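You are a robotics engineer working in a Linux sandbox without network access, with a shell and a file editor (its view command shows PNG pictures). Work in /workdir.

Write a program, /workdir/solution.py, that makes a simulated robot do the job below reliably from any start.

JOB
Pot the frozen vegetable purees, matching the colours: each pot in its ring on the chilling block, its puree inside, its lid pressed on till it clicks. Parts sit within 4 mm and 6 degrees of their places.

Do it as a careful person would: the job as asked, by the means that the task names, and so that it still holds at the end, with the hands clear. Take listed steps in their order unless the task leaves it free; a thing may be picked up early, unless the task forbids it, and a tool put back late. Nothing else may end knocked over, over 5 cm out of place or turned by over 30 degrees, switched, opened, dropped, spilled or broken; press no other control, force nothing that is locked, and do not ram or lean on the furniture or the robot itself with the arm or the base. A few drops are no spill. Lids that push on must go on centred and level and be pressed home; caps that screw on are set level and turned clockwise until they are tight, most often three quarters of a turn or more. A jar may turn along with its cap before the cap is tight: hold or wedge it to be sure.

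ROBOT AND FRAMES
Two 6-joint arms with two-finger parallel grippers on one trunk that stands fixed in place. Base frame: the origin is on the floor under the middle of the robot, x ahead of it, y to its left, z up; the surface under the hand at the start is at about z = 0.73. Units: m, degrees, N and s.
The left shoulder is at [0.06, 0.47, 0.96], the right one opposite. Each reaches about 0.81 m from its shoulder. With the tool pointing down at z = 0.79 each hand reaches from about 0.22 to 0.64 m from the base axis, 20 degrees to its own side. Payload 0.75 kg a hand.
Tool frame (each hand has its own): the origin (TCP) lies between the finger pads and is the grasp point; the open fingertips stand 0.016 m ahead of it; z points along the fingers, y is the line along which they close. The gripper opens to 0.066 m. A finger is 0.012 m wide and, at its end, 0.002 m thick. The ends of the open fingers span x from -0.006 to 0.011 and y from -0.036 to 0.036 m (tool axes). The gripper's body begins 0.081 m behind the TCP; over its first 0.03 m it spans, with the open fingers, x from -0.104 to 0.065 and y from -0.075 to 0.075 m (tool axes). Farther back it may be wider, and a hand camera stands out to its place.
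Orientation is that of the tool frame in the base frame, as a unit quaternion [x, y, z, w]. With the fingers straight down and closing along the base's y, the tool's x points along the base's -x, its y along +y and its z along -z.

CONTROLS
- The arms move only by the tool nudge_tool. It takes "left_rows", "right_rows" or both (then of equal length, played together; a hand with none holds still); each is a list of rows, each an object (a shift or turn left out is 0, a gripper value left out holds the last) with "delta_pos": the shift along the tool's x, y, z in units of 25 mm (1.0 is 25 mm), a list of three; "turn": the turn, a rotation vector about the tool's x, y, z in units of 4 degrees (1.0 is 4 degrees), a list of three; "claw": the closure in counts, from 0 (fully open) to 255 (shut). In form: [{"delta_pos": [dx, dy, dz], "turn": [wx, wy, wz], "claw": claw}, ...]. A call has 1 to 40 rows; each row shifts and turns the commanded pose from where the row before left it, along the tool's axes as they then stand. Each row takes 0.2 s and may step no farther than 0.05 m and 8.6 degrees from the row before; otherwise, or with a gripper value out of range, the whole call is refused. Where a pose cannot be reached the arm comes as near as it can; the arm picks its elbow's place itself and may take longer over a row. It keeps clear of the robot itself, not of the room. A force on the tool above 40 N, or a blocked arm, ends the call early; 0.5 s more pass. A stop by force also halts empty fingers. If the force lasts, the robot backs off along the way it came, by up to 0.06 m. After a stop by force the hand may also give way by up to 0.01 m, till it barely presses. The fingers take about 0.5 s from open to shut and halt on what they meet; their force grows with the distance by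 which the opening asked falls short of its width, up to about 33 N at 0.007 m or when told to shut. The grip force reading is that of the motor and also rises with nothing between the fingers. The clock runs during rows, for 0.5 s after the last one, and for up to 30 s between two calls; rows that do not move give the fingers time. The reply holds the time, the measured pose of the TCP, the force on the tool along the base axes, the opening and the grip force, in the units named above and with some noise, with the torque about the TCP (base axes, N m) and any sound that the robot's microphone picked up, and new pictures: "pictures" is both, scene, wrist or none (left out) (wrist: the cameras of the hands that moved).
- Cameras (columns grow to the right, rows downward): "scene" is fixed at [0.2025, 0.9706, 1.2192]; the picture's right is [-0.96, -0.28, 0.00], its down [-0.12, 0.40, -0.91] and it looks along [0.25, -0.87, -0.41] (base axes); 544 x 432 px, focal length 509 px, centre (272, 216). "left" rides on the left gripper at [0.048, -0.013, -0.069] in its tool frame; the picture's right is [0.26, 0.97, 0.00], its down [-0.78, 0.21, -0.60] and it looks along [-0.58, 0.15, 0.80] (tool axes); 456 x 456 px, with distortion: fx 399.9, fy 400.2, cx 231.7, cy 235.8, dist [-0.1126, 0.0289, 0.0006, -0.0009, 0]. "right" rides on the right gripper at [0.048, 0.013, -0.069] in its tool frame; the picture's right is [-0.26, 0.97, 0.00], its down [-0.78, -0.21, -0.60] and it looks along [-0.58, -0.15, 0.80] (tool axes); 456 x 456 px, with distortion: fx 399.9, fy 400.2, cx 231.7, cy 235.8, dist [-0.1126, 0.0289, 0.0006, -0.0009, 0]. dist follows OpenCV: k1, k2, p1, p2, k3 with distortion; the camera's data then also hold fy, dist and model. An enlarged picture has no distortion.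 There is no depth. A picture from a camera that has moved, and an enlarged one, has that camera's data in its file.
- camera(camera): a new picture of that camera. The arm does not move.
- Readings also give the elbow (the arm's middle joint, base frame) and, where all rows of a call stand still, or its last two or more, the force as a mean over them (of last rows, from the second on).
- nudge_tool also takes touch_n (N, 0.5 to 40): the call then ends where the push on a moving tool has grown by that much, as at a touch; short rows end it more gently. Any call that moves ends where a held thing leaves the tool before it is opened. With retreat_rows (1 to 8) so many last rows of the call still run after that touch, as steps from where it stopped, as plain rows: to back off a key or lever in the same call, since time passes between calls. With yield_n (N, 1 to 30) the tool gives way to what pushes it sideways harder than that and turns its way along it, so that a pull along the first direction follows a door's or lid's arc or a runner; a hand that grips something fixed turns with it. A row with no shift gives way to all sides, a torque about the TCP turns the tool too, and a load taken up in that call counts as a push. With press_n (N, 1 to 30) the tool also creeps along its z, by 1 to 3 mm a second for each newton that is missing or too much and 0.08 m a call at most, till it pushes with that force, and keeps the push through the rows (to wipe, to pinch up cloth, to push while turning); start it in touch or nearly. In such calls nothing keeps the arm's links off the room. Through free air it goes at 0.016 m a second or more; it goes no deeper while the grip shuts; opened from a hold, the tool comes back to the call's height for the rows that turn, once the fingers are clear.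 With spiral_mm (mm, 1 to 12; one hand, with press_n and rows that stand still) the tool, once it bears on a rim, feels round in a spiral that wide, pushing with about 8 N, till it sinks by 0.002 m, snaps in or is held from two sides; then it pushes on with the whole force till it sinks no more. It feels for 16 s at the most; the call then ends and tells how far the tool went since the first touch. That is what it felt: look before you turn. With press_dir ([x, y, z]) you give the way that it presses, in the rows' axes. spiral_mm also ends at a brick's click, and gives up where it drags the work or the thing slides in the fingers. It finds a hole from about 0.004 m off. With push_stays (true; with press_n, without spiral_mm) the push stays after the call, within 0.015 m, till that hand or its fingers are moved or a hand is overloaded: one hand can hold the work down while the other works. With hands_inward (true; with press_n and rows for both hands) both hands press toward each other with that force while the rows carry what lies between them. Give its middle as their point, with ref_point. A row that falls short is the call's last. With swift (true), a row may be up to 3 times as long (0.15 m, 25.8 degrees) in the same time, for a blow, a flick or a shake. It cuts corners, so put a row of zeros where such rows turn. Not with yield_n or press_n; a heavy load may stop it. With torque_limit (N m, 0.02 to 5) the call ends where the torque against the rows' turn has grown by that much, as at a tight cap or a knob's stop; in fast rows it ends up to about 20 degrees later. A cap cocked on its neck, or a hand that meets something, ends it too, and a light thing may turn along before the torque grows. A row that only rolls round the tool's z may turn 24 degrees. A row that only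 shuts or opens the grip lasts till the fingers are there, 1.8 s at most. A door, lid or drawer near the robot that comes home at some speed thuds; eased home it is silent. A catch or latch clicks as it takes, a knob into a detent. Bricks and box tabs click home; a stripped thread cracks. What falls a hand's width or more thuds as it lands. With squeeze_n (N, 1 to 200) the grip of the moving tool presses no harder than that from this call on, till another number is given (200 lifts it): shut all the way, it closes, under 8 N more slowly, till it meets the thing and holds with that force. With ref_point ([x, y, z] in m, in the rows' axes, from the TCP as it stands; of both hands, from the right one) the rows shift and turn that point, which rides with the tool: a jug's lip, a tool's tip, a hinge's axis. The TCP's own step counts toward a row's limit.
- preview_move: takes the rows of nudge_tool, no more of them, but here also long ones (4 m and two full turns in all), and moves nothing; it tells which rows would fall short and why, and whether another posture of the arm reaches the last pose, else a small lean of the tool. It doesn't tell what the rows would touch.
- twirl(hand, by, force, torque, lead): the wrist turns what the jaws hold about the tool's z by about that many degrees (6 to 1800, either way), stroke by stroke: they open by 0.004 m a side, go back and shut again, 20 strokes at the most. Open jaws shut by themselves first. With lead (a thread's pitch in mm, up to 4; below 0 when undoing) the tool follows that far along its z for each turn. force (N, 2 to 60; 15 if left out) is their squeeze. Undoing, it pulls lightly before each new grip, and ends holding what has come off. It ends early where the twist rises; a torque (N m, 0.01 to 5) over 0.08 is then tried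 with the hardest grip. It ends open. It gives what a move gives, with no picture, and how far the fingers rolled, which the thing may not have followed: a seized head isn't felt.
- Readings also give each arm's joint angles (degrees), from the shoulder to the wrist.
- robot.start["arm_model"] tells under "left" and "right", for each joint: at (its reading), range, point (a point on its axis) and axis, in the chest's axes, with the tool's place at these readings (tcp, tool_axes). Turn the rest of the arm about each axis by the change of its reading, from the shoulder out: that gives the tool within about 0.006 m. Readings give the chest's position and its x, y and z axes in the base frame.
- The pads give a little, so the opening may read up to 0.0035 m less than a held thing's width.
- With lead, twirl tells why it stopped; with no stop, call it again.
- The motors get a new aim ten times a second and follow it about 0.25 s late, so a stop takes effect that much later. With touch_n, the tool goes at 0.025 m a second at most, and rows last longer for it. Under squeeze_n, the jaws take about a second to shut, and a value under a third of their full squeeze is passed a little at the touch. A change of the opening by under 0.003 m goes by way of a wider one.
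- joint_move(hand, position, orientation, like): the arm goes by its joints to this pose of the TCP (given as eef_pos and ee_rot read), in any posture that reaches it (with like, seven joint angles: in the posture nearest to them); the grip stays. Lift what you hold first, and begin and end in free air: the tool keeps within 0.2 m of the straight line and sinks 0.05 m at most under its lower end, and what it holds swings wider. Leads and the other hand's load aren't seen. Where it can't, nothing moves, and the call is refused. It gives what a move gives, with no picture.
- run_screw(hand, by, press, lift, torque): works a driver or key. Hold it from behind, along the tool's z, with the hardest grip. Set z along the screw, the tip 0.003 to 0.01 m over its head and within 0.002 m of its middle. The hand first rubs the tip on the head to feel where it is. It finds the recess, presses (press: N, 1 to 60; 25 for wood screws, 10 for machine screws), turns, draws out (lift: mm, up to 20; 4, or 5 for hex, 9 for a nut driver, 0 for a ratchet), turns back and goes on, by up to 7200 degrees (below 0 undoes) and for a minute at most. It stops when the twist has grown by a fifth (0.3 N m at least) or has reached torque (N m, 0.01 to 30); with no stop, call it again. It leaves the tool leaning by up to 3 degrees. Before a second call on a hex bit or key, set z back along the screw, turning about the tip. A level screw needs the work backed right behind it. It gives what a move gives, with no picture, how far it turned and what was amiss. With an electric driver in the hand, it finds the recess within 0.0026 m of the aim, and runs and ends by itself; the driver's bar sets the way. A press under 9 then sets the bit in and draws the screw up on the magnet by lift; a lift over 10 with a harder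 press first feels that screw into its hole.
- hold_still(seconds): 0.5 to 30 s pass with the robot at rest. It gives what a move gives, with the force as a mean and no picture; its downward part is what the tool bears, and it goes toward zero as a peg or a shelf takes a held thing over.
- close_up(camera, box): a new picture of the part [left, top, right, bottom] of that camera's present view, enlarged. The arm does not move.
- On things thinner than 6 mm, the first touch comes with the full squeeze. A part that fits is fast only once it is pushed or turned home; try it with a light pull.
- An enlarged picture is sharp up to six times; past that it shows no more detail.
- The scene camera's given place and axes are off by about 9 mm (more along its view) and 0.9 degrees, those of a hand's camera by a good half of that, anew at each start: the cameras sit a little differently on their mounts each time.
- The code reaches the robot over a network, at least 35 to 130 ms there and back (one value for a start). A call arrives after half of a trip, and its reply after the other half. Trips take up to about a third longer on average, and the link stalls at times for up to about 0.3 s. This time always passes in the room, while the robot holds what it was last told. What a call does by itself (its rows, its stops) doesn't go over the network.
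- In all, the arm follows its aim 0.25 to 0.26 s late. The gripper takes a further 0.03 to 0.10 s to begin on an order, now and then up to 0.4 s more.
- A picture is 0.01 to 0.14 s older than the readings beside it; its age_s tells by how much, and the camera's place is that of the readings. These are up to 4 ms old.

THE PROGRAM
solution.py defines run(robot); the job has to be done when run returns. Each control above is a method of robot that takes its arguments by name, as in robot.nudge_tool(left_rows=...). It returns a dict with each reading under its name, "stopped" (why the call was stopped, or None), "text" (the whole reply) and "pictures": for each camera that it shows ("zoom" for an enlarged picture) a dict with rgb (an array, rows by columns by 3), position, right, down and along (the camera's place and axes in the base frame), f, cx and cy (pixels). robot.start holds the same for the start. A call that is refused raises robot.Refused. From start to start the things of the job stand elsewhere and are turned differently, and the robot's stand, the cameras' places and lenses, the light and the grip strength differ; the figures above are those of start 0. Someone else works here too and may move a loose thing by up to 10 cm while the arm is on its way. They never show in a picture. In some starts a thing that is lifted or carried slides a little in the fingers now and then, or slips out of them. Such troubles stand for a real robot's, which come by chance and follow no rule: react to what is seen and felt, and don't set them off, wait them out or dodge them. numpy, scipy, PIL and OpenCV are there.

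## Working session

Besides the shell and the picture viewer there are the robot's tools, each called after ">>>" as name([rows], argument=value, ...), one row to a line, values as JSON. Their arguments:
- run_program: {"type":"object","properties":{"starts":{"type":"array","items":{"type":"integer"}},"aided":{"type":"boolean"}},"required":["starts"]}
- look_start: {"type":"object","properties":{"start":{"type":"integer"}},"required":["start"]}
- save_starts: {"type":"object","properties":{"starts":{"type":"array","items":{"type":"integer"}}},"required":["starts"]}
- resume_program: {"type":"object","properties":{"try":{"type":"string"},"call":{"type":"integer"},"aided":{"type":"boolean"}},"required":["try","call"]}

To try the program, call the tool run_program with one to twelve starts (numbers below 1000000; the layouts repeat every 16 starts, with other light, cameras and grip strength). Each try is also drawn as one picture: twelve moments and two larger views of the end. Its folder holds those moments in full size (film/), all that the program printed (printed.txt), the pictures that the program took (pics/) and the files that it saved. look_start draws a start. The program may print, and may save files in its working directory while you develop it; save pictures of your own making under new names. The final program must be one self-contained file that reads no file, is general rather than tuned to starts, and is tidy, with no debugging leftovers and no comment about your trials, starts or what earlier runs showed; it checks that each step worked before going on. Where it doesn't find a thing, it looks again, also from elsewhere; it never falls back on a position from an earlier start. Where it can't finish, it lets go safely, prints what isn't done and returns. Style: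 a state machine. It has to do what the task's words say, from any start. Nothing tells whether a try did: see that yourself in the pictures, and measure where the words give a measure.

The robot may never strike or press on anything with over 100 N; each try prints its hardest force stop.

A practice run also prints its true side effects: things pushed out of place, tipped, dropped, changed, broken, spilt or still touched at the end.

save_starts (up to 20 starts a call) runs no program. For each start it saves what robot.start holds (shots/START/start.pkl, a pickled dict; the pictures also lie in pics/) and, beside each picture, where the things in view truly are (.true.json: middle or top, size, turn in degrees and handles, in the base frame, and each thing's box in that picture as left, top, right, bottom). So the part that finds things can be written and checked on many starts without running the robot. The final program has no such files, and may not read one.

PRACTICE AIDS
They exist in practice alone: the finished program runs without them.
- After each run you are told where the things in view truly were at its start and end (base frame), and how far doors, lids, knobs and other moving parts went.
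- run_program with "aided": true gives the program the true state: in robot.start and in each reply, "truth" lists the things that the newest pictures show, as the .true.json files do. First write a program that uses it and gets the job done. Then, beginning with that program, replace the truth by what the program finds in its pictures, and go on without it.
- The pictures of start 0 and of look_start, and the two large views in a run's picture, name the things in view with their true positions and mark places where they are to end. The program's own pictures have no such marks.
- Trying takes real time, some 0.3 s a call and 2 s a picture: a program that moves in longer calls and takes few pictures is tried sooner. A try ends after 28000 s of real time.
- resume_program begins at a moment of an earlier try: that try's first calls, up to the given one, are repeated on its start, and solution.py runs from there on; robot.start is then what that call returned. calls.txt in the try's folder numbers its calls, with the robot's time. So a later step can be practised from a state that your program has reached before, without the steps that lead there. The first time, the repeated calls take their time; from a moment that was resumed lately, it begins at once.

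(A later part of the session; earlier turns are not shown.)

View /workdir/v/a.png

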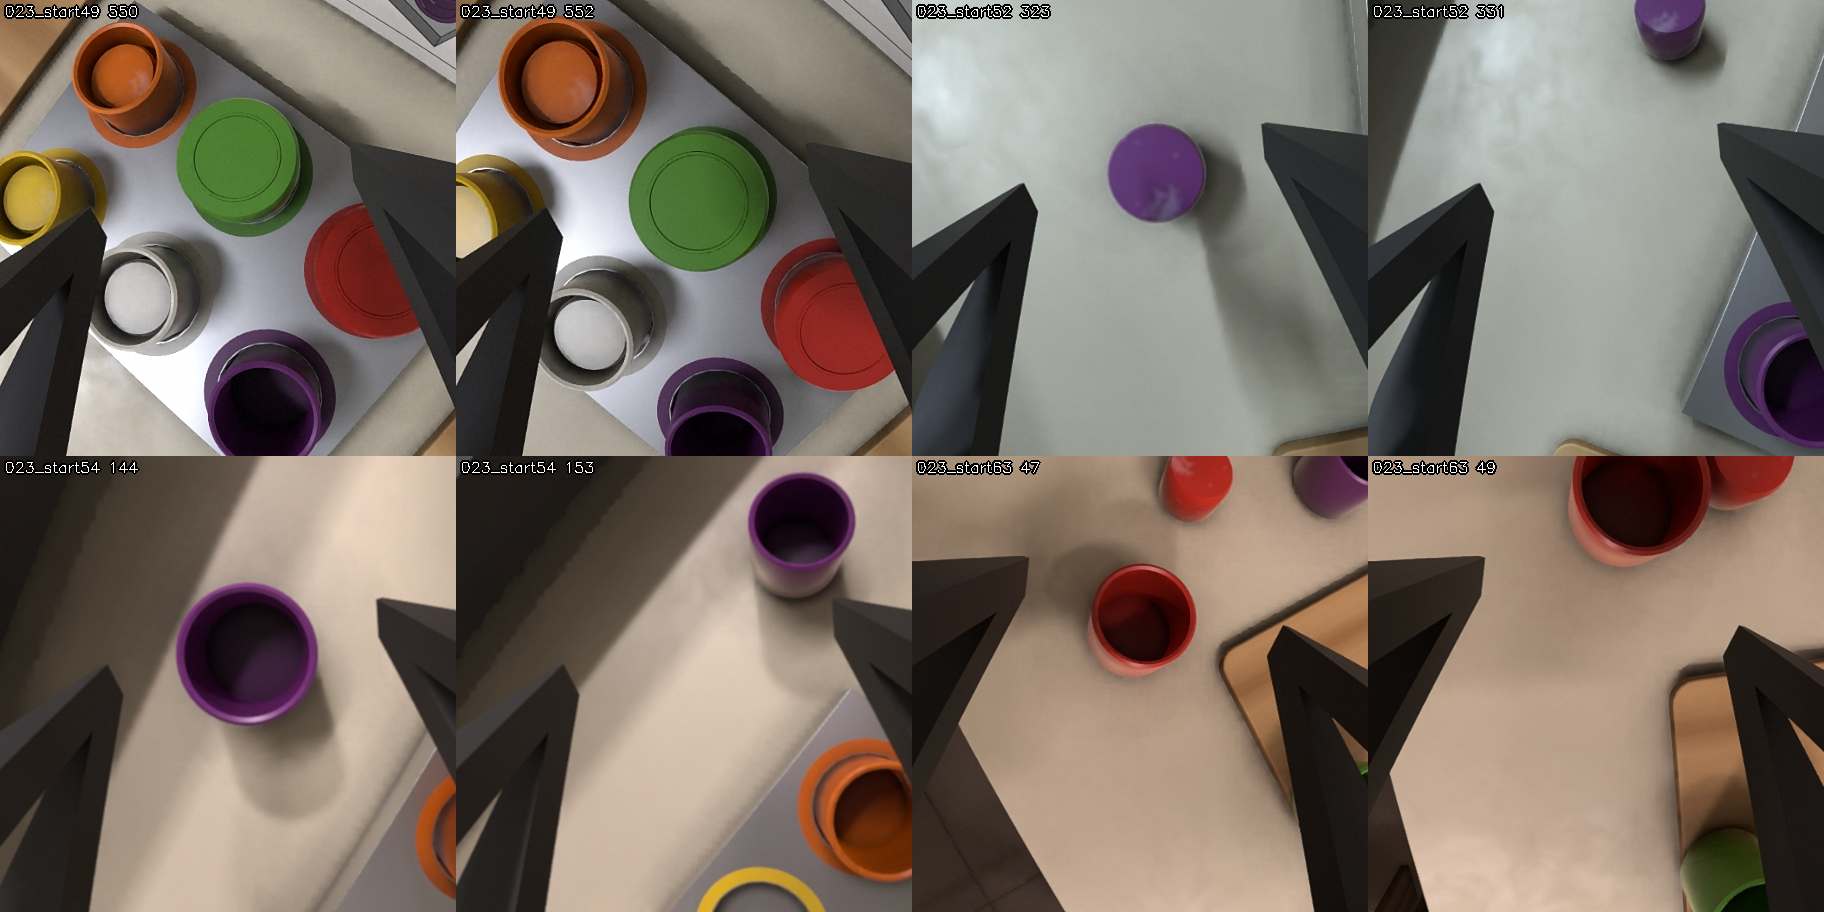

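>>> run_program(starts=[64,65,66,67,68,69,70,71,72,73,74,75], aided=true)

```text
start 64: the program ran to its end; ended at 1130 s after 651 calls; force stops 0; side effects: none; picture: runs/024_start64/film.png
truly, at the start (base frame, m): chilling block middle [0.53, 0.0, 0.74], turned -90.0 degrees; orange freezer pot middle [0.632, 0.284, 0.761], turned 42.0 degrees; frozen carrot puree middle [0.399, 0.077, 0.745], turned 176.0 degrees; green freezer pot middle [0.754, 0.276, 0.752], turned 87.0 degrees; frozen pea puree middle [0.595, -0.341, 0.754], turned 99.0 degrees; red freezer pot middle [0.599, 0.197, 0.761], turned -46.0 degrees; frozen tomato puree middle [0.418, 0.227, 0.754], turned 103.0 degrees; yellow freezer pot middle [0.565, 0.383, 0.761], turned -5.0 degrees; frozen pumpkin puree middle [0.493, 0.484, 0.745], turned -127.0 degrees; white freezer pot middle [0.682, 0.457, 0.757], turned -99.0 degrees; frozen potato puree middle [0.503, -0.422, 0.754], turned 104.0 degrees; purple freezer pot middle [0.374, 0.324, 0.757], turned 33.0 degrees; frozen beetroot puree middle [0.323, 0.006, 0.745], turned -178.0 degrees; orange pot lid middle [0.669, -0.468, 0.742], turned 18.0 degrees; green pot lid middle [0.398, -0.15, 0.743], turned 175.0 degrees; red pot lid middle [0.537, -0.179, 0.747], turned -24.0 degrees
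truly, at the end (base frame, m): chilling block middle [0.53, 0.0, 0.74], turned -90.0 degrees; orange freezer pot middle [0.572, 0.081, 0.758], turned 22.0 degrees; green freezer pot middle [0.572, 0.0, 0.758], turned 61.0 degrees; red freezer pot middle [0.573, -0.082, 0.758], turned -82.0 degrees; yellow freezer pot middle [0.488, 0.082, 0.758], turned -35.0 degrees; frozen pumpkin puree middle [0.487, 0.082, 0.755], turned -159.0 degrees; white freezer pot middle [0.489, 0.0, 0.758], turned -154.0 degrees; frozen potato puree middle [0.489, 0.0, 0.755], turned 132.0 degrees; purple freezer pot middle [0.489, -0.083, 0.758], turned 126.0 degrees; orange pot lid middle [0.572, 0.081, 0.776], turned 14.0 degrees; green pot lid middle [0.572, 0.0, 0.776], turned 134.0 degrees; red pot lid middle [0.573, -0.082, 0.776], turned -29.0 degrees; yellow pot lid middle [0.488, 0.082, 0.776], turned -24.0 degrees; white pot lid middle [0.489, 0.0, 0.776], turned -137.0 degrees; purple pot lid middle [0.489, -0.083, 0.776], turned -113.0 degrees; beech board middle [0.53, 0.305, 0.734], turned -90.0 degrees
[651] !!! All six pots are filled and their lids have clicked. | real 1221 s, cpu 90 s, calls 651

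start 65: the program ran to its end; ended at 1221 s after 686 calls; force stops 0; side effects: none; picture: runs/024_start65/film.png
truly, at the start (base frame, m): chilling block middle [0.53, 0.0, 0.74], turned -90.0 degrees; orange freezer pot middle [0.515, 0.498, 0.752], turned 25.0 degrees; frozen carrot puree middle [0.376, 0.006, 0.745], turned -96.0 degrees; green freezer pot middle [0.761, 0.351, 0.752], turned 53.0 degrees; frozen pea puree middle [0.374, -0.255, 0.75], turned -127.0 degrees; red freezer pot middle [0.539, 0.169, 0.761], turned -91.0 degrees; frozen tomato puree middle [0.369, 0.079, 0.745], turned -176.0 degrees; yellow freezer pot middle [0.649, 0.514, 0.752], turned 42.0 degrees; frozen pumpkin puree middle [0.621, 0.299, 0.754], turned -36.0 degrees; white freezer pot middle [0.53, 0.335, 0.761], turned -13.0 degrees; frozen potato puree middle [0.446, -0.35, 0.754], turned 52.0 degrees; purple freezer pot middle [0.438, 0.313, 0.761], turned -109.0 degrees; frozen beetroot puree middle [0.724, 0.258, 0.745], turned -23.0 degrees; orange pot lid middle [0.527, -0.429, 0.747], turned -25.0 degrees; green pot lid middle [0.718, -0.527, 0.738], turned 48.0 degrees; red pot lid middle [0.695, -0.278, 0.743], turned -8.0 degrees
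truly, at the end (base frame, m): chilling block middle [0.53, 0.0, 0.74], turned -90.0 degrees; orange freezer pot middle [0.571, 0.083, 0.758], turned 3.0 degrees; green freezer pot middle [0.572, 0.0, 0.758], turned 11.0 degrees; red freezer pot middle [0.571, -0.082, 0.758], turned 128.0 degrees; yellow freezer pot middle [0.488, 0.082, 0.758], turned -12.0 degrees; frozen pumpkin puree middle [0.488, 0.082, 0.755], turned -72.0 degrees; white freezer pot middle [0.488, 0.001, 0.758], turned -42.0 degrees; frozen potato puree middle [0.487, 0.001, 0.755], turned 65.0 degrees; purple freezer pot middle [0.488, -0.081, 0.758], turned -103.0 degrees; orange pot lid middle [0.571, 0.083, 0.776], turned 57.0 degrees; green pot lid middle [0.572, 0.0, 0.776], turned 105.0 degrees; red pot lid middle [0.571, -0.082, 0.776], turned -16.0 degrees; yellow pot lid middle [0.488, 0.082, 0.776], turned -114.0 degrees; white pot lid middle [0.488, 0.001, 0.776], turned 165.0 degrees; purple pot lid middle [0.488, -0.081, 0.776], turned -107.0 degrees; pepper shaker middle [0.3, 0.75, 0.774], turned -110.0 degrees
[686] !!! All six pots are filled and their lids have clicked. | real 1298 s, cpu 89 s, calls 686

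start 66: the program ran to its end; ended at 1235 s after 690 calls; force stops 0; side effects: none; picture: runs/024_start66/film.png
truly, at the start (base frame, m): chilling block middle [0.554, 0.015, 0.74], turned -88.0 degrees; orange freezer pot middle [0.246, 0.306, 0.752], turned -13.0 degrees; frozen carrot puree middle [0.402, 0.035, 0.745], turned 12.0 degrees; green freezer pot middle [0.624, 0.52, 0.752], turned -95.0 degrees; frozen pea puree middle [0.338, -0.462, 0.745], turned 58.0 degrees; red freezer pot middle [0.514, 0.274, 0.761], turned 104.0 degrees; frozen tomato puree middle [0.637, 0.239, 0.754], turned 87.0 degrees; yellow freezer pot middle [0.639, 0.314, 0.761], turned 79.0 degrees; frozen pumpkin puree middle [0.519, 0.483, 0.745], turned 123.0 degrees; white freezer pot middle [0.748, 0.347, 0.752], turned -129.0 degrees; frozen potato puree middle [0.334, 0.021, 0.745], turned 21.0 degrees; purple freezer pot middle [0.368, 0.214, 0.756], turned -124.0 degrees; frozen beetroot puree middle [0.434, 0.414, 0.754], turned 97.0 degrees; orange pot lid middle [0.632, -0.557, 0.738], turned 91.0 degrees; green pot lid middle [0.399, -0.152, 0.743], turned 44.0 degrees; red pot lid middle [0.653, -0.405, 0.747], turned -114.0 degrees
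truly, at the end (base frame, m): chilling block middle [0.555, 0.015, 0.74], turned -88.0 degrees; orange freezer pot middle [0.594, 0.098, 0.758], turned 97.0 degrees; green freezer pot middle [0.596, 0.015, 0.758], turned -122.0 degrees; yellow freezer pot middle [0.51, 0.096, 0.758], turned 62.0 degrees; frozen pumpkin puree middle [0.508, 0.097, 0.755], turned 93.0 degrees; white freezer pot middle [0.513, 0.014, 0.758], turned -166.0 degrees; frozen potato puree middle [0.512, 0.015, 0.755], turned 46.0 degrees; purple freezer pot middle [0.515, -0.067, 0.758], turned -50.0 degrees; orange pot lid middle [0.594, 0.098, 0.776], turned 179.0 degrees; green pot lid middle [0.596, 0.015, 0.776], turned 68.0 degrees; red pot lid middle [0.599, -0.067, 0.776], turned -42.0 degrees; yellow pot lid middle [0.51, 0.096, 0.776], turned 94.0 degrees; white pot lid middle [0.513, 0.014, 0.776], turned -41.0 degrees; purple pot lid middle [0.515, -0.067, 0.776], turned -67.0 degrees; pepper shaker middle [0.3, 0.75, 0.774], turned -110.0 degrees; beech board middle [0.53, 0.305, 0.734], turned -90.0 degrees
[690] !!! All six pots are filled and their lids have clicked. | real 1312 s, cpu 94 s, calls 690

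start 67: the program ran to its end; ended at 1129 s after 662 calls; force stops 0; side effects: none; picture: runs/024_start67/film.png
truly, at the start (base frame, m): chilling block middle [0.524, 0.006, 0.74], turned -81.0 degrees; orange freezer pot middle [0.547, 0.463, 0.757], turned 108.0 degrees; frozen carrot puree middle [0.367, -0.166, 0.745], turned -80.0 degrees; green freezer pot middle [0.339, 0.248, 0.752], turned 126.0 degrees; frozen pea puree middle [0.458, -0.51, 0.745], turned 18.0 degrees; red freezer pot middle [0.298, 0.029, 0.752], turned -12.0 degrees; frozen tomato puree middle [0.561, 0.208, 0.754], turned 115.0 degrees; yellow freezer pot middle [0.737, 0.304, 0.752], turned -150.0 degrees; frozen pumpkin puree middle [0.375, 0.404, 0.75], turned -3.0 degrees; white freezer pot middle [0.78, 0.427, 0.752], turned 108.0 degrees; frozen potato puree middle [0.374, -0.047, 0.745], turned -56.0 degrees; purple freezer pot middle [0.489, 0.237, 0.761], turned -66.0 degrees; frozen beetroot puree middle [0.325, 0.121, 0.745], turned 138.0 degrees; orange pot lid middle [0.643, -0.515, 0.738], turned 45.0 degrees; green pot lid middle [0.613, -0.389, 0.747], turned -163.0 degrees; red pot lid middle [0.332, -0.282, 0.738], turned -112.0 degrees
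truly, at the end (base frame, m): chilling block middle [0.524, 0.006, 0.74], turned -81.0 degrees; orange freezer pot middle [0.554, 0.094, 0.758], turned 50.0 degrees; green freezer pot middle [0.566, 0.013, 0.758], turned -157.0 degrees; red freezer pot middle [0.579, -0.068, 0.758], turned -48.0 degrees; yellow freezer pot middle [0.471, 0.082, 0.758], turned 150.0 degrees; frozen pumpkin puree middle [0.472, 0.082, 0.755], turned 49.0 degrees; white freezer pot middle [0.483, 0.001, 0.758], turned 92.0 degrees; frozen potato puree middle [0.482, 0.001, 0.755], turned -73.0 degrees; purple freezer pot middle [0.495, -0.081, 0.758], turned -40.0 degrees; orange pot lid middle [0.554, 0.094, 0.777], turned 53.0 degrees; green pot lid middle [0.566, 0.013, 0.776], turned -146.0 degrees; red pot lid middle [0.579, -0.068, 0.776], turned -166.0 degrees; yellow pot lid middle [0.471, 0.082, 0.776], turned 86.0 degrees; white pot lid middle [0.483, 0.001, 0.776], turned -123.0 degrees; purple pot lid middle [0.495, -0.081, 0.776], turned -161.0 degrees; beech board middle [0.53, -0.305, 0.734], turned -90.0 degrees
[662] !!! All six pots are filled and their lids have clicked. | real 1190 s, cpu 86 s, calls 662

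start 68: the program ran to its end; ended at 1241 s after 681 calls; force stops 0; side effects: none; picture: runs/024_start68/film.png
truly, at the start (base frame, m): chilling block middle [0.546, -0.009, 0.74], turned -96.0 degrees; orange freezer pot middle [0.713, 0.427, 0.752], turned -134.0 degrees; frozen carrot puree middle [0.44, -0.246, 0.754], turned 107.0 degrees; green freezer pot middle [0.608, 0.334, 0.761], turned -23.0 degrees; frozen pea puree middle [0.362, -0.128, 0.745], turned -83.0 degrees; red freezer pot middle [0.301, 0.38, 0.752], turned 88.0 degrees; frozen tomato puree middle [0.566, 0.515, 0.745], turned 140.0 degrees; yellow freezer pot middle [0.474, 0.254, 0.761], turned 76.0 degrees; frozen pumpkin puree middle [0.491, 0.334, 0.754], turned 70.0 degrees; white freezer pot middle [0.352, 0.298, 0.757], turned -39.0 degrees; frozen potato puree middle [0.408, -0.489, 0.745], turned -62.0 degrees; purple freezer pot middle [0.453, 0.419, 0.761], turned 79.0 degrees; frozen beetroot puree middle [0.37, -0.012, 0.745], turned -87.0 degrees; green pot lid middle [0.337, -0.252, 0.738], turned 45.0 degrees; red pot lid middle [0.621, -0.248, 0.747], turned -61.0 degrees; yellow pot lid middle [0.658, -0.37, 0.747], turned -132.0 degrees
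truly, at the end (base frame, m): chilling block middle [0.546, -0.009, 0.74], turned -96.0 degrees; orange freezer pot middle [0.596, 0.068, 0.758], turned -146.0 degrees; green freezer pot middle [0.587, -0.014, 0.758], turned -19.0 degrees; red freezer pot middle [0.581, -0.094, 0.758], turned 28.0 degrees; yellow freezer pot middle [0.514, 0.077, 0.758], turned 69.0 degrees; frozen pumpkin puree middle [0.513, 0.078, 0.755], turned 53.0 degrees; white freezer pot middle [0.505, -0.004, 0.758], turned 46.0 degrees; frozen potato puree middle [0.507, -0.004, 0.755], turned -138.0 degrees; purple freezer pot middle [0.496, -0.086, 0.758], turned 79.0 degrees; orange pot lid middle [0.596, 0.068, 0.776], turned 165.0 degrees; green pot lid middle [0.587, -0.014, 0.776], turned -69.0 degrees; red pot lid middle [0.581, -0.094, 0.776], turned -46.0 degrees; yellow pot lid middle [0.514, 0.077, 0.776], turned -66.0 degrees; white pot lid middle [0.505, -0.004, 0.776], turned 176.0 degrees; purple pot lid middle [0.496, -0.086, 0.776], turned 113.0 degrees; pepper shaker middle [0.3, 0.75, 0.774], turned -110.0 degrees
[681] !!! All six pots are filled and their lids have clicked. | real 1304 s, cpu 99 s, calls 681

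start 69: the program ran to its end; ended at 1220 s after 653 calls; force stops 0; side effects: none; picture: runs/024_start69/film.png
truly, at the start (base frame, m): chilling block middle [0.553, 0.009, 0.74], turned -97.0 degrees; orange freezer pot middle [0.587, 0.296, 0.761], turned 10.0 degrees; frozen carrot puree middle [0.4, 0.099, 0.745], turned -123.0 degrees; green freezer pot middle [0.759, 0.282, 0.752], turned -37.0 degrees; frozen pea puree middle [0.375, -0.203, 0.75], turned 2.0 degrees; red freezer pot middle [0.425, 0.492, 0.752], turned -103.0 degrees; frozen tomato puree middle [0.618, 0.504, 0.745], turned 22.0 degrees; yellow freezer pot middle [0.479, 0.215, 0.761], turned 49.0 degrees; frozen pumpkin puree middle [0.299, 0.361, 0.745], turned -3.0 degrees; white freezer pot middle [0.73, 0.382, 0.752], turned -46.0 degrees; frozen potato puree middle [0.557, -0.169, 0.754], turned -132.0 degrees; purple freezer pot middle [0.288, 0.172, 0.752], turned 18.0 degrees; frozen beetroot puree middle [0.33, -0.007, 0.745], turned -109.0 degrees; orange pot lid middle [0.544, -0.392, 0.747], turned -126.0 degrees; green pot lid middle [0.543, -0.5, 0.738], turned -58.0 degrees; red pot lid middle [0.376, -0.112, 0.738], turned -104.0 degrees
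truly, at the end (base frame, m): chilling block middle [0.553, 0.009, 0.74], turned -97.0 degrees; orange freezer pot middle [0.606, 0.084, 0.758], turned 2.0 degrees; green freezer pot middle [0.595, 0.003, 0.758], turned -61.0 degrees; red freezer pot middle [0.585, -0.078, 0.758], turned 164.0 degrees; yellow freezer pot middle [0.523, 0.095, 0.758], turned 42.0 degrees; white freezer pot middle [0.511, 0.014, 0.758], turned -84.0 degrees; purple freezer pot middle [0.501, -0.066, 0.758], turned -10.0 degrees; orange pot lid middle [0.606, 0.084, 0.776], turned -32.0 degrees; green pot lid middle [0.595, 0.003, 0.776], turned -29.0 degrees; red pot lid middle [0.585, -0.078, 0.776], turned -137.0 degrees; yellow pot lid middle [0.523, 0.095, 0.776], turned -49.0 degrees; white pot lid middle [0.511, 0.014, 0.776], turned 137.0 degrees; purple pot lid middle [0.501, -0.066, 0.776], turned -83.0 degrees; beech board middle [0.53, -0.305, 0.734], turned -90.0 degrees; beech board middle [0.53, 0.305, 0.734], turned -90.0 degrees
[653] !!! All six pots are filled and their lids have clicked. | real 1266 s, cpu 91 s, calls 653

start 70: the program ran to its end; ended at 999 s after 578 calls; force stops 0; side effects: none; picture: runs/024_start70/film.png
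truly, at the start (base frame, m): chilling block middle [0.48, -0.002, 0.74], turned 0.0 degrees; orange freezer pot middle [0.323, 0.17, 0.752], turned 26.0 degrees; frozen carrot puree middle [0.368, -0.507, 0.745], turned -98.0 degrees; green freezer pot middle [0.759, 0.411, 0.752], turned 87.0 degrees; frozen pea puree middle [0.352, -0.391, 0.745], turned -21.0 degrees; red freezer pot middle [0.449, 0.431, 0.761], turned 102.0 degrees; frozen tomato puree middle [0.603, 0.414, 0.754], turned -85.0 degrees; yellow freezer pot middle [0.522, 0.31, 0.761], turned 12.0 degrees; frozen pumpkin puree middle [0.296, 0.254, 0.745], turned 44.0 degrees; white freezer pot middle [0.541, 0.436, 0.761], turned -173.0 degrees; frozen potato puree middle [0.45, -0.274, 0.754], turned 75.0 degrees; purple freezer pot middle [0.689, 0.32, 0.757], turned -2.0 degrees; frozen beetroot puree middle [0.317, 0.326, 0.745], turned -85.0 degrees; orange pot lid middle [0.728, -0.463, 0.738], turned -70.0 degrees; green pot lid middle [0.558, -0.506, 0.738], turned -25.0 degrees; red pot lid middle [0.473, -0.151, 0.744], turned 160.0 degrees
truly, at the end (base frame, m): chilling block middle [0.48, -0.002, 0.74], turned 0.0 degrees; orange freezer pot middle [0.398, 0.04, 0.758], turned 39.0 degrees; frozen carrot puree middle [0.398, 0.04, 0.755], turned -158.0 degrees; green freezer pot middle [0.48, 0.041, 0.758], turned 28.0 degrees; frozen pea puree middle [0.48, 0.041, 0.755], turned -95.0 degrees; red freezer pot middle [0.561, 0.04, 0.758], turned 87.0 degrees; yellow freezer pot middle [0.398, -0.046, 0.758], turned -12.0 degrees; frozen pumpkin puree middle [0.395, -0.044, 0.755], turned 56.0 degrees; white freezer pot middle [0.48, -0.043, 0.758], turned 162.0 degrees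; frozen potato puree middle [0.482, -0.045, 0.755], turned 85.0 degrees; purple freezer pot middle [0.562, -0.043, 0.758], turned 169.0 degrees; orange pot lid middle [0.398, 0.04, 0.776], turned 7.0 degrees; green pot lid middle [0.48, 0.041, 0.776], turned 50.0 degrees; red pot lid middle [0.561, 0.04, 0.776], turned 124.0 degrees; yellow pot lid middle [0.398, -0.046, 0.776], turned -47.0 degrees; white pot lid middle [0.48, -0.043, 0.776], turned -54.0 degrees
[578] !!! All six pots are filled and their lids have clicked. | real 1068 s, cpu 77 s, calls 578

start 71: the program ran to its end; ended at 1154 s after 692 calls; force stops 0; side effects: none; picture: runs/024_start71/film.png
truly, at the start (base frame, m): chilling block middle [0.507, 0.008, 0.74], turned -94.0 degrees; orange freezer pot middle [0.516, 0.366, 0.761], turned -61.0 degrees; frozen carrot puree middle [0.507, -0.336, 0.754], turned 63.0 degrees; green freezer pot middle [0.56, 0.472, 0.756], turned -167.0 degrees; frozen pea puree middle [0.466, -0.417, 0.754], turned 85.0 degrees; red freezer pot middle [0.329, 0.134, 0.752], turned 107.0 degrees; frozen tomato puree middle [0.76, 0.372, 0.745], turned 179.0 degrees; yellow freezer pot middle [0.668, 0.468, 0.757], turned -104.0 degrees; frozen pumpkin puree middle [0.43, 0.348, 0.754], turned -59.0 degrees; white freezer pot middle [0.371, 0.427, 0.758], turned 47.0 degrees; frozen potato puree middle [0.277, -0.278, 0.745], turned -82.0 degrees; purple freezer pot middle [0.719, 0.279, 0.752], turned 42.0 degrees; frozen beetroot puree middle [0.472, 0.203, 0.754], turned -153.0 degrees; orange pot lid middle [0.766, -0.364, 0.738], turned 152.0 degrees; green pot lid middle [0.36, -0.197, 0.738], turned -150.0 degrees; red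 pot lid middle [0.615, -0.394, 0.747], turned -163.0 degrees
truly, at the end (base frame, m): chilling block middle [0.508, 0.007, 0.74], turned -94.0 degrees; orange freezer pot middle [0.556, 0.086, 0.758], turned -37.0 degrees; green freezer pot middle [0.55, 0.004, 0.758], turned 138.0 degrees; red freezer pot middle [0.543, -0.078, 0.758], turned 75.0 degrees; yellow freezer pot middle [0.473, 0.092, 0.758], turned -157.0 degrees; frozen pumpkin puree middle [0.473, 0.093, 0.755], turned -75.0 degrees; white freezer pot middle [0.467, 0.011, 0.758], turned 71.0 degrees; frozen potato puree middle [0.469, 0.011, 0.755], turned -127.0 degrees; purple freezer pot middle [0.461, -0.072, 0.758], turned 9.0 degrees; orange pot lid middle [0.556, 0.086, 0.776], turned -88.0 degrees; green pot lid middle [0.55, 0.004, 0.776], turned 125.0 degrees; red pot lid middle [0.543, -0.078, 0.776], turned -131.0 degrees; yellow pot lid middle [0.473, 0.092, 0.776], turned -59.0 degrees; white pot lid middle [0.467, 0.011, 0.776], turned -147.0 degrees; purple pot lid middle [0.461, -0.072, 0.776], turned 67.0 degrees; beech board middle [0.53, -0.305, 0.734], turned -90.0 degrees
[692] !!! All six pots are filled and their lids have clicked. | real 1303 s, cpu 81 s, calls 692

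start 72: the program ran to its end; ended at 1076 s after 584 calls; force stops 0; side effects: none; picture: runs/024_start72/film.png
truly, at the start (base frame, m): chilling block middle [0.448, -0.003, 0.74], turned 99.0 degrees; orange freezer pot middle [0.376, 0.389, 0.758], turned 96.0 degrees; frozen carrot puree middle [0.647, -0.374, 0.754], turned -7.0 degrees; green freezer pot middle [0.693, 0.361, 0.756], turned 158.0 degrees; frozen pea puree middle [0.45, -0.332, 0.754], turned 21.0 degrees; red freezer pot middle [0.421, 0.507, 0.752], turned -140.0 degrees; frozen tomato puree middle [0.319, 0.224, 0.745], turned -73.0 degrees; yellow freezer pot middle [0.775, 0.436, 0.752], turned -67.0 degrees; frozen pumpkin puree middle [0.601, 0.519, 0.745], turned 92.0 degrees; white freezer pot middle [0.523, 0.509, 0.752], turned -9.0 degrees; frozen potato puree middle [0.29, -0.154, 0.745], turned -156.0 degrees; purple freezer pot middle [0.518, 0.41, 0.761], turned 109.0 degrees; frozen beetroot puree middle [0.61, 0.287, 0.754], turned 29.0 degrees; orange pot lid middle [0.547, -0.354, 0.747], turned 81.0 degrees; green pot lid middle [0.612, -0.024, 0.738], turned 58.0 degrees; red pot lid middle [0.612, 0.111, 0.738], turned -107.0 degrees
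truly, at the end (base frame, m): chilling block middle [0.449, -0.003, 0.74], turned 99.0 degrees; green freezer pot middle [0.406, -0.009, 0.758], turned 49.0 degrees; frozen pea puree middle [0.406, -0.009, 0.755], turned 34.0 degrees; red freezer pot middle [0.393, 0.071, 0.758], turned 170.0 degrees; yellow freezer pot middle [0.502, -0.078, 0.758], turned 141.0 degrees; white freezer pot middle [0.491, 0.004, 0.758], turned -69.0 degrees; frozen potato puree middle [0.491, 0.004, 0.755], turned 160.0 degrees; purple freezer pot middle [0.478, 0.085, 0.758], turned 73.0 degrees; frozen beetroot puree middle [0.479, 0.085, 0.755], turned 6.0 degrees; orange pot lid middle [0.42, -0.09, 0.776], turned 104.0 degrees; green pot lid middle [0.406, -0.009, 0.776], turned 106.0 degrees; red pot lid middle [0.393, 0.071, 0.776], turned 176.0 degrees; yellow pot lid middle [0.502, -0.078, 0.776], turned 116.0 degrees; white pot lid middle [0.491, 0.004, 0.776], turned -81.0 degrees; purple pot lid middle [0.478, 0.085, 0.776], turned 137.0 degrees; beech board middle [0.53, 0.305, 0.734], turned -90.0 degrees
[584] !!! All six pots are filled and their lids have clicked. | real 1177 s, cpu 78 s, calls 584

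start 73: the program ran to its end; ended at 1335 s after 711 calls; force stops 0; side effects: none; picture: runs/024_start73/film.png
truly, at the start (base frame, m): chilling block middle [0.571, 0.007, 0.74], turned -89.0 degrees; orange freezer pot middle [0.393, 0.146, 0.757], turned 164.0 degrees; frozen carrot puree middle [0.463, -0.422, 0.754], turned -100.0 degrees; green freezer pot middle [0.512, 0.491, 0.752], turned -86.0 degrees; frozen pea puree middle [0.546, -0.228, 0.754], turned 153.0 degrees; red freezer pot middle [0.441, 0.308, 0.761], turned -31.0 degrees; frozen tomato puree middle [0.442, 0.415, 0.754], turned 75.0 degrees; yellow freezer pot middle [0.61, 0.294, 0.761], turned -149.0 degrees; frozen pumpkin puree middle [0.71, 0.27, 0.745], turned -129.0 degrees; white freezer pot middle [0.531, 0.266, 0.761], turned -173.0 degrees; frozen potato puree middle [0.332, -0.179, 0.745], turned 70.0 degrees; purple freezer pot middle [0.306, 0.19, 0.752], turned 3.0 degrees; frozen beetroot puree middle [0.373, 0.027, 0.745], turned -116.0 degrees; orange pot lid middle [0.67, -0.492, 0.738], turned 167.0 degrees; green pot lid middle [0.281, -0.3, 0.738], turned -82.0 degrees; red pot lid middle [0.432, -0.312, 0.747], turned -180.0 degrees
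truly, at the end (base frame, m): chilling block middle [0.571, 0.007, 0.74], turned -89.0 degrees; orange freezer pot middle [0.612, 0.09, 0.758], turned -168.0 degrees; green freezer pot middle [0.613, 0.008, 0.758], turned -75.0 degrees; red freezer pot middle [0.614, -0.074, 0.758], turned -121.0 degrees; yellow freezer pot middle [0.527, 0.089, 0.758], turned -168.0 degrees; white freezer pot middle [0.529, 0.007, 0.758], turned -178.0 degrees; purple freezer pot middle [0.53, -0.075, 0.758], turned -19.0 degrees; orange pot lid middle [0.612, 0.09, 0.776], turned -107.0 degrees; green pot lid middle [0.613, 0.008, 0.776], turned -122.0 degrees; red pot lid middle [0.614, -0.074, 0.776], turned 142.0 degrees; yellow pot lid middle [0.527, 0.089, 0.776], turned 105.0 degrees; white pot lid middle [0.529, 0.007, 0.776], turned 49.0 degrees; purple pot lid middle [0.53, -0.075, 0.776], turned -85.0 degrees; beech board middle [0.53, 0.305, 0.734], turned -90.0 degrees; beech board middle [0.53, -0.305, 0.734], turned -90.0 degrees
[711] !!! All six pots are filled and their lids have clicked. | real 1367 s, cpu 108 s, calls 711

start 74: the program ran to its end; ended at 1255 s after 727 calls; force stops 0; side effects: none; picture: runs/024_start74/film.png
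truly, at the start (base frame, m): chilling block middle [0.53, 0.0, 0.74], turned -90.0 degrees; orange freezer pot middle [0.485, 0.312, 0.761], turned 3.0 degrees; frozen carrot puree middle [0.458, -0.463, 0.75], turned 31.0 degrees; green freezer pot middle [0.386, 0.489, 0.752], turned 166.0 degrees; frozen pea puree middle [0.772, -0.402, 0.745], turned -60.0 degrees; red freezer pot middle [0.536, 0.508, 0.752], turned -57.0 degrees; frozen tomato puree middle [0.628, 0.387, 0.754], turned -142.0 degrees; yellow freezer pot middle [0.375, 0.302, 0.758], turned 64.0 degrees; frozen pumpkin puree middle [0.315, 0.15, 0.745], turned 58.0 degrees; white freezer pot middle [0.748, 0.4, 0.752], turned -87.0 degrees; frozen potato puree middle [0.36, -0.042, 0.745], turned 109.0 degrees; purple freezer pot middle [0.66, 0.305, 0.761], turned 105.0 degrees; frozen beetroot puree middle [0.479, 0.401, 0.754], turned 62.0 degrees; orange pot lid middle [0.523, -0.175, 0.747], turned -170.0 degrees; green pot lid middle [0.336, -0.3, 0.738], turned 149.0 degrees; red pot lid middle [0.342, 0.071, 0.738], turned -157.0 degrees
truly, at the end (base frame, m): chilling block middle [0.53, 0.0, 0.74], turned -90.0 degrees; orange freezer pot middle [0.572, 0.081, 0.758], turned 5.0 degrees; green freezer pot middle [0.572, 0.0, 0.758], turned 172.0 degrees; red freezer pot middle [0.572, -0.082, 0.758], turned 166.0 degrees; yellow freezer pot middle [0.488, 0.082, 0.758], turned 124.0 degrees; frozen pumpkin puree middle [0.488, 0.083, 0.755], turned 86.0 degrees; white freezer pot middle [0.488, 0.0, 0.758], turned -135.0 degrees; frozen potato puree middle [0.488, 0.001, 0.755], turned 126.0 degrees; purple freezer pot middle [0.489, -0.081, 0.758], turned 90.0 degrees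; frozen beetroot puree middle [0.489, -0.078, 0.755], turned 59.0 degrees; orange pot lid middle [0.572, 0.081, 0.776], turned 158.0 degrees; green pot lid middle [0.572, 0.0, 0.776], turned 120.0 degrees; red pot lid middle [0.572, -0.082, 0.776], turned 177.0 degrees; yellow pot lid middle [0.488, 0.082, 0.776], turned -35.0 degrees; white pot lid middle [0.488, 0.0, 0.776], turned -148.0 degrees; purple pot lid middle [0.489, -0.081, 0.776], turned 0.0 degrees
[727] !!! All six pots are filled and their lids have clicked. | real 1323 s, cpu 116 s, calls 727

start 75: the program ran to its end; ended at 1057 s after 652 calls; force stops 0; side effects: none; picture: runs/024_start75/film.png
truly, at the start (base frame, m): chilling block middle [0.382, 0.018, 0.74], turned -1.0 degrees; orange freezer pot middle [0.369, 0.184, 0.757], turned 38.0 degrees; frozen carrot puree middle [0.362, -0.125, 0.745], turned 0.0 degrees; green freezer pot middle [0.424, 0.466, 0.757], turned -5.0 degrees; frozen pea puree middle [0.331, -0.3, 0.745], turned -94.0 degrees; red freezer pot middle [0.559, 0.436, 0.761], turned -98.0 degrees; frozen tomato puree middle [0.474, 0.3, 0.754], turned 145.0 degrees; yellow freezer pot middle [0.616, 0.014, 0.752], turned 164.0 degrees; frozen pumpkin puree middle [0.561, 0.101, 0.745], turned -107.0 degrees; white freezer pot middle [0.715, 0.521, 0.752], turned 6.0 degrees; frozen potato puree middle [0.479, -0.317, 0.754], turned 85.0 degrees; purple freezer pot middle [0.6, 0.353, 0.761], turned -93.0 degrees; frozen beetroot puree middle [0.317, 0.4, 0.745], turned 95.0 degrees; orange pot lid middle [0.612, -0.244, 0.747], turned 69.0 degrees; green pot lid middle [0.305, -0.377, 0.738], turned 65.0 degrees; red pot lid middle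 [0.48, -0.177, 0.747], turned 117.0 degrees
truly, at the end (base frame, m): chilling block middle [0.382, 0.018, 0.74], turned -1.0 degrees; orange freezer pot middle [0.302, 0.062, 0.758], turned 9.0 degrees; frozen carrot puree middle [0.302, 0.063, 0.755], turned 14.0 degrees; green freezer pot middle [0.383, 0.059, 0.758], turned -81.0 degrees; frozen pea puree middle [0.383, 0.062, 0.755], turned -85.0 degrees; red freezer pot middle [0.465, 0.059, 0.758], turned -137.0 degrees; frozen tomato puree middle [0.464, 0.061, 0.755], turned 123.0 degrees; yellow freezer pot middle [0.3, -0.022, 0.758], turned 112.0 degrees; frozen pumpkin puree middle [0.301, -0.021, 0.755], turned -177.0 degrees; white freezer pot middle [0.381, -0.024, 0.758], turned -56.0 degrees; frozen potato puree middle [0.381, -0.023, 0.755], turned 105.0 degrees; purple freezer pot middle [0.463, -0.026, 0.758], turned -147.0 degrees; orange pot lid middle [0.302, 0.062, 0.776], turned 106.0 degrees; green pot lid middle [0.383, 0.059, 0.776], turned 64.0 degrees; red pot lid middle [0.465, 0.059, 0.776], turned 143.0 degrees; white pot lid middle [0.381, -0.024, 0.776], turned 106.0 degrees
[652] !!! All six pots are filled and their lids have clicked. | real 1173 s, cpu 82 s, calls 652
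```

```bash
cd /workdir; cp solution.py /workdir/dev/sol024.py; cp -r src /workdir/src024; grep '!!!' runs/024_*/notes.txt | grep -v "All six" | cut -c6-200; python3 dev/r_end.py $(ls runs | grep ^024)
```

```text
024_start64/notes.txt:[146] !!! purple pot, approach: it is not where it was
024_start64/notes.txt:[178] !!! purple pot, insert: it does not go down all the way
024_start68/notes.txt:[125] !!! orange pot, grasp: it does not show under the hand
024_start69/notes.txt:[534] !!! purple lid, grasp: it does not show under the hand
024_start71/notes.txt:[116] !!! orange pot, insert: it does not go down all the way
024_start71/notes.txt:[442] !!! green lid, hook: it does not slip over the rim
024_start73/notes.txt:[287] !!! orange puree, grasp: stopped in row 7 (right hand): the held thing left the tool; the commanded pose is now the measured one
024_start75/notes.txt:[572] !!! yellow lid, verify: it does not sit in its place
024_start75/notes.txt:[600] !!! yellow lid, hook: it does not slip over the rim
024_start64 block [0.53, 0.0, 0.74] [0.53, 0.0, 0.74] -90.0 -90.0 90.6
   pot [ 0.9  0.1  1.3  1.3  1.1  0.3] puree [ 2.1  1.1  2.0  3.5  1.1  0.9]
024_start65 block [0.53, 0.0, 0.74] [0.53, 0.0, 0.74] -90.0 -90.0 -89.8
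   pot [ 1.1  0.1  1.3  1.3  1.0  0.3] puree [ 2.1  1.9  3.2  3.3  1.3  0.3]
024_start66 block [0.554, 0.015, 0.74] [0.555, 0.015, 0.74] -88.0 -88.0 -88.1
   pot [ 1.5  1.8  0.7  1.9  0.5  0.2] puree [ 3.2  3.6  2.3  4.7  1.7  2.4]
024_start67 block [0.524, 0.006, 0.74] [0.524, 0.006, 0.74] -81.0 -81.0 -81.7
   pot [ 0.9  0.6  1.3  0.9  1.7  2.0] puree [ 1.6  1.5  2.3  2.3  1.6  2.8]
024_start68 block [0.546, -0.009, 0.74] [0.546, -0.009, 0.74] -96.0 -96.0 83.7
   pot [ 2.1  1.1  0.7  0.7  1.1  1.3] puree [ 1.9  2.0  0.7  0.7  2.9  0.8]
024_start69 block [0.553, 0.009, 0.74] [0.553, 0.009, 0.74] -97.0 -97.0 82.1
   pot [ 0.3  0.9  2.0  1.6  0.3  1.9] puree [ 0.9  2.4  4.6  0.6  1.7  4.2]
024_start70 block [0.48, -0.002, 0.74] [0.48, -0.002, 0.74] 0.0 0.0 0.3
   pot [ 1.3  0.9  0.3  1.1  1.1  1.9] puree [ 1.6  0.9  0.3  3.4  2.2  2.7]
024_start71 block [0.507, 0.008, 0.74] [0.508, 0.007, 0.74] -94.0 -94.0 85.7
   pot [ 1.3  0.1  0.3  0.8  1.5  1.3] puree [ 1.3  2.8  2.5  1.1  3.2  1.6]
024_start72 block [0.448, -0.003, 0.74] [0.449, -0.003, 0.74] 99.0 99.0 -80.7
   pot [ 1.7  1.5  0.9  0.3  0.6  1.5] puree [ 0.6  1.5  2.6  1.3  0.6  2.4]
024_start73 block [0.571, 0.007, 0.74] [0.571, 0.007, 0.74] -89.0 -89.0 -89.2
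   pot [ 0.8  0.3  0.3  1.1  0.7  0.6] puree [ 1.6  2.2  1.0  1.7  0.3  2.5]
024_start74 block [0.53, 0.0, 0.74] [0.53, 0.0, 0.74] -90.0 -90.0 -89.6
   pot [ 0.3  0.1  1.3  1.7  0.1  0.3] puree [ 1.9  0.9  1.7  4.4  1.0  0.7]
024_start75 block [0.382, 0.018, 0.74] [0.382, 0.018, 0.74] -1.0 -1.0 -1.1
   pot [ 0.3  1.1  1.6  0.7  0.3  1.2] puree [ 2.6  1.9  2.1  3.0  1.1  2.6]
[ 1.0  2.0] [ 2.1  4.7] 6 72
```

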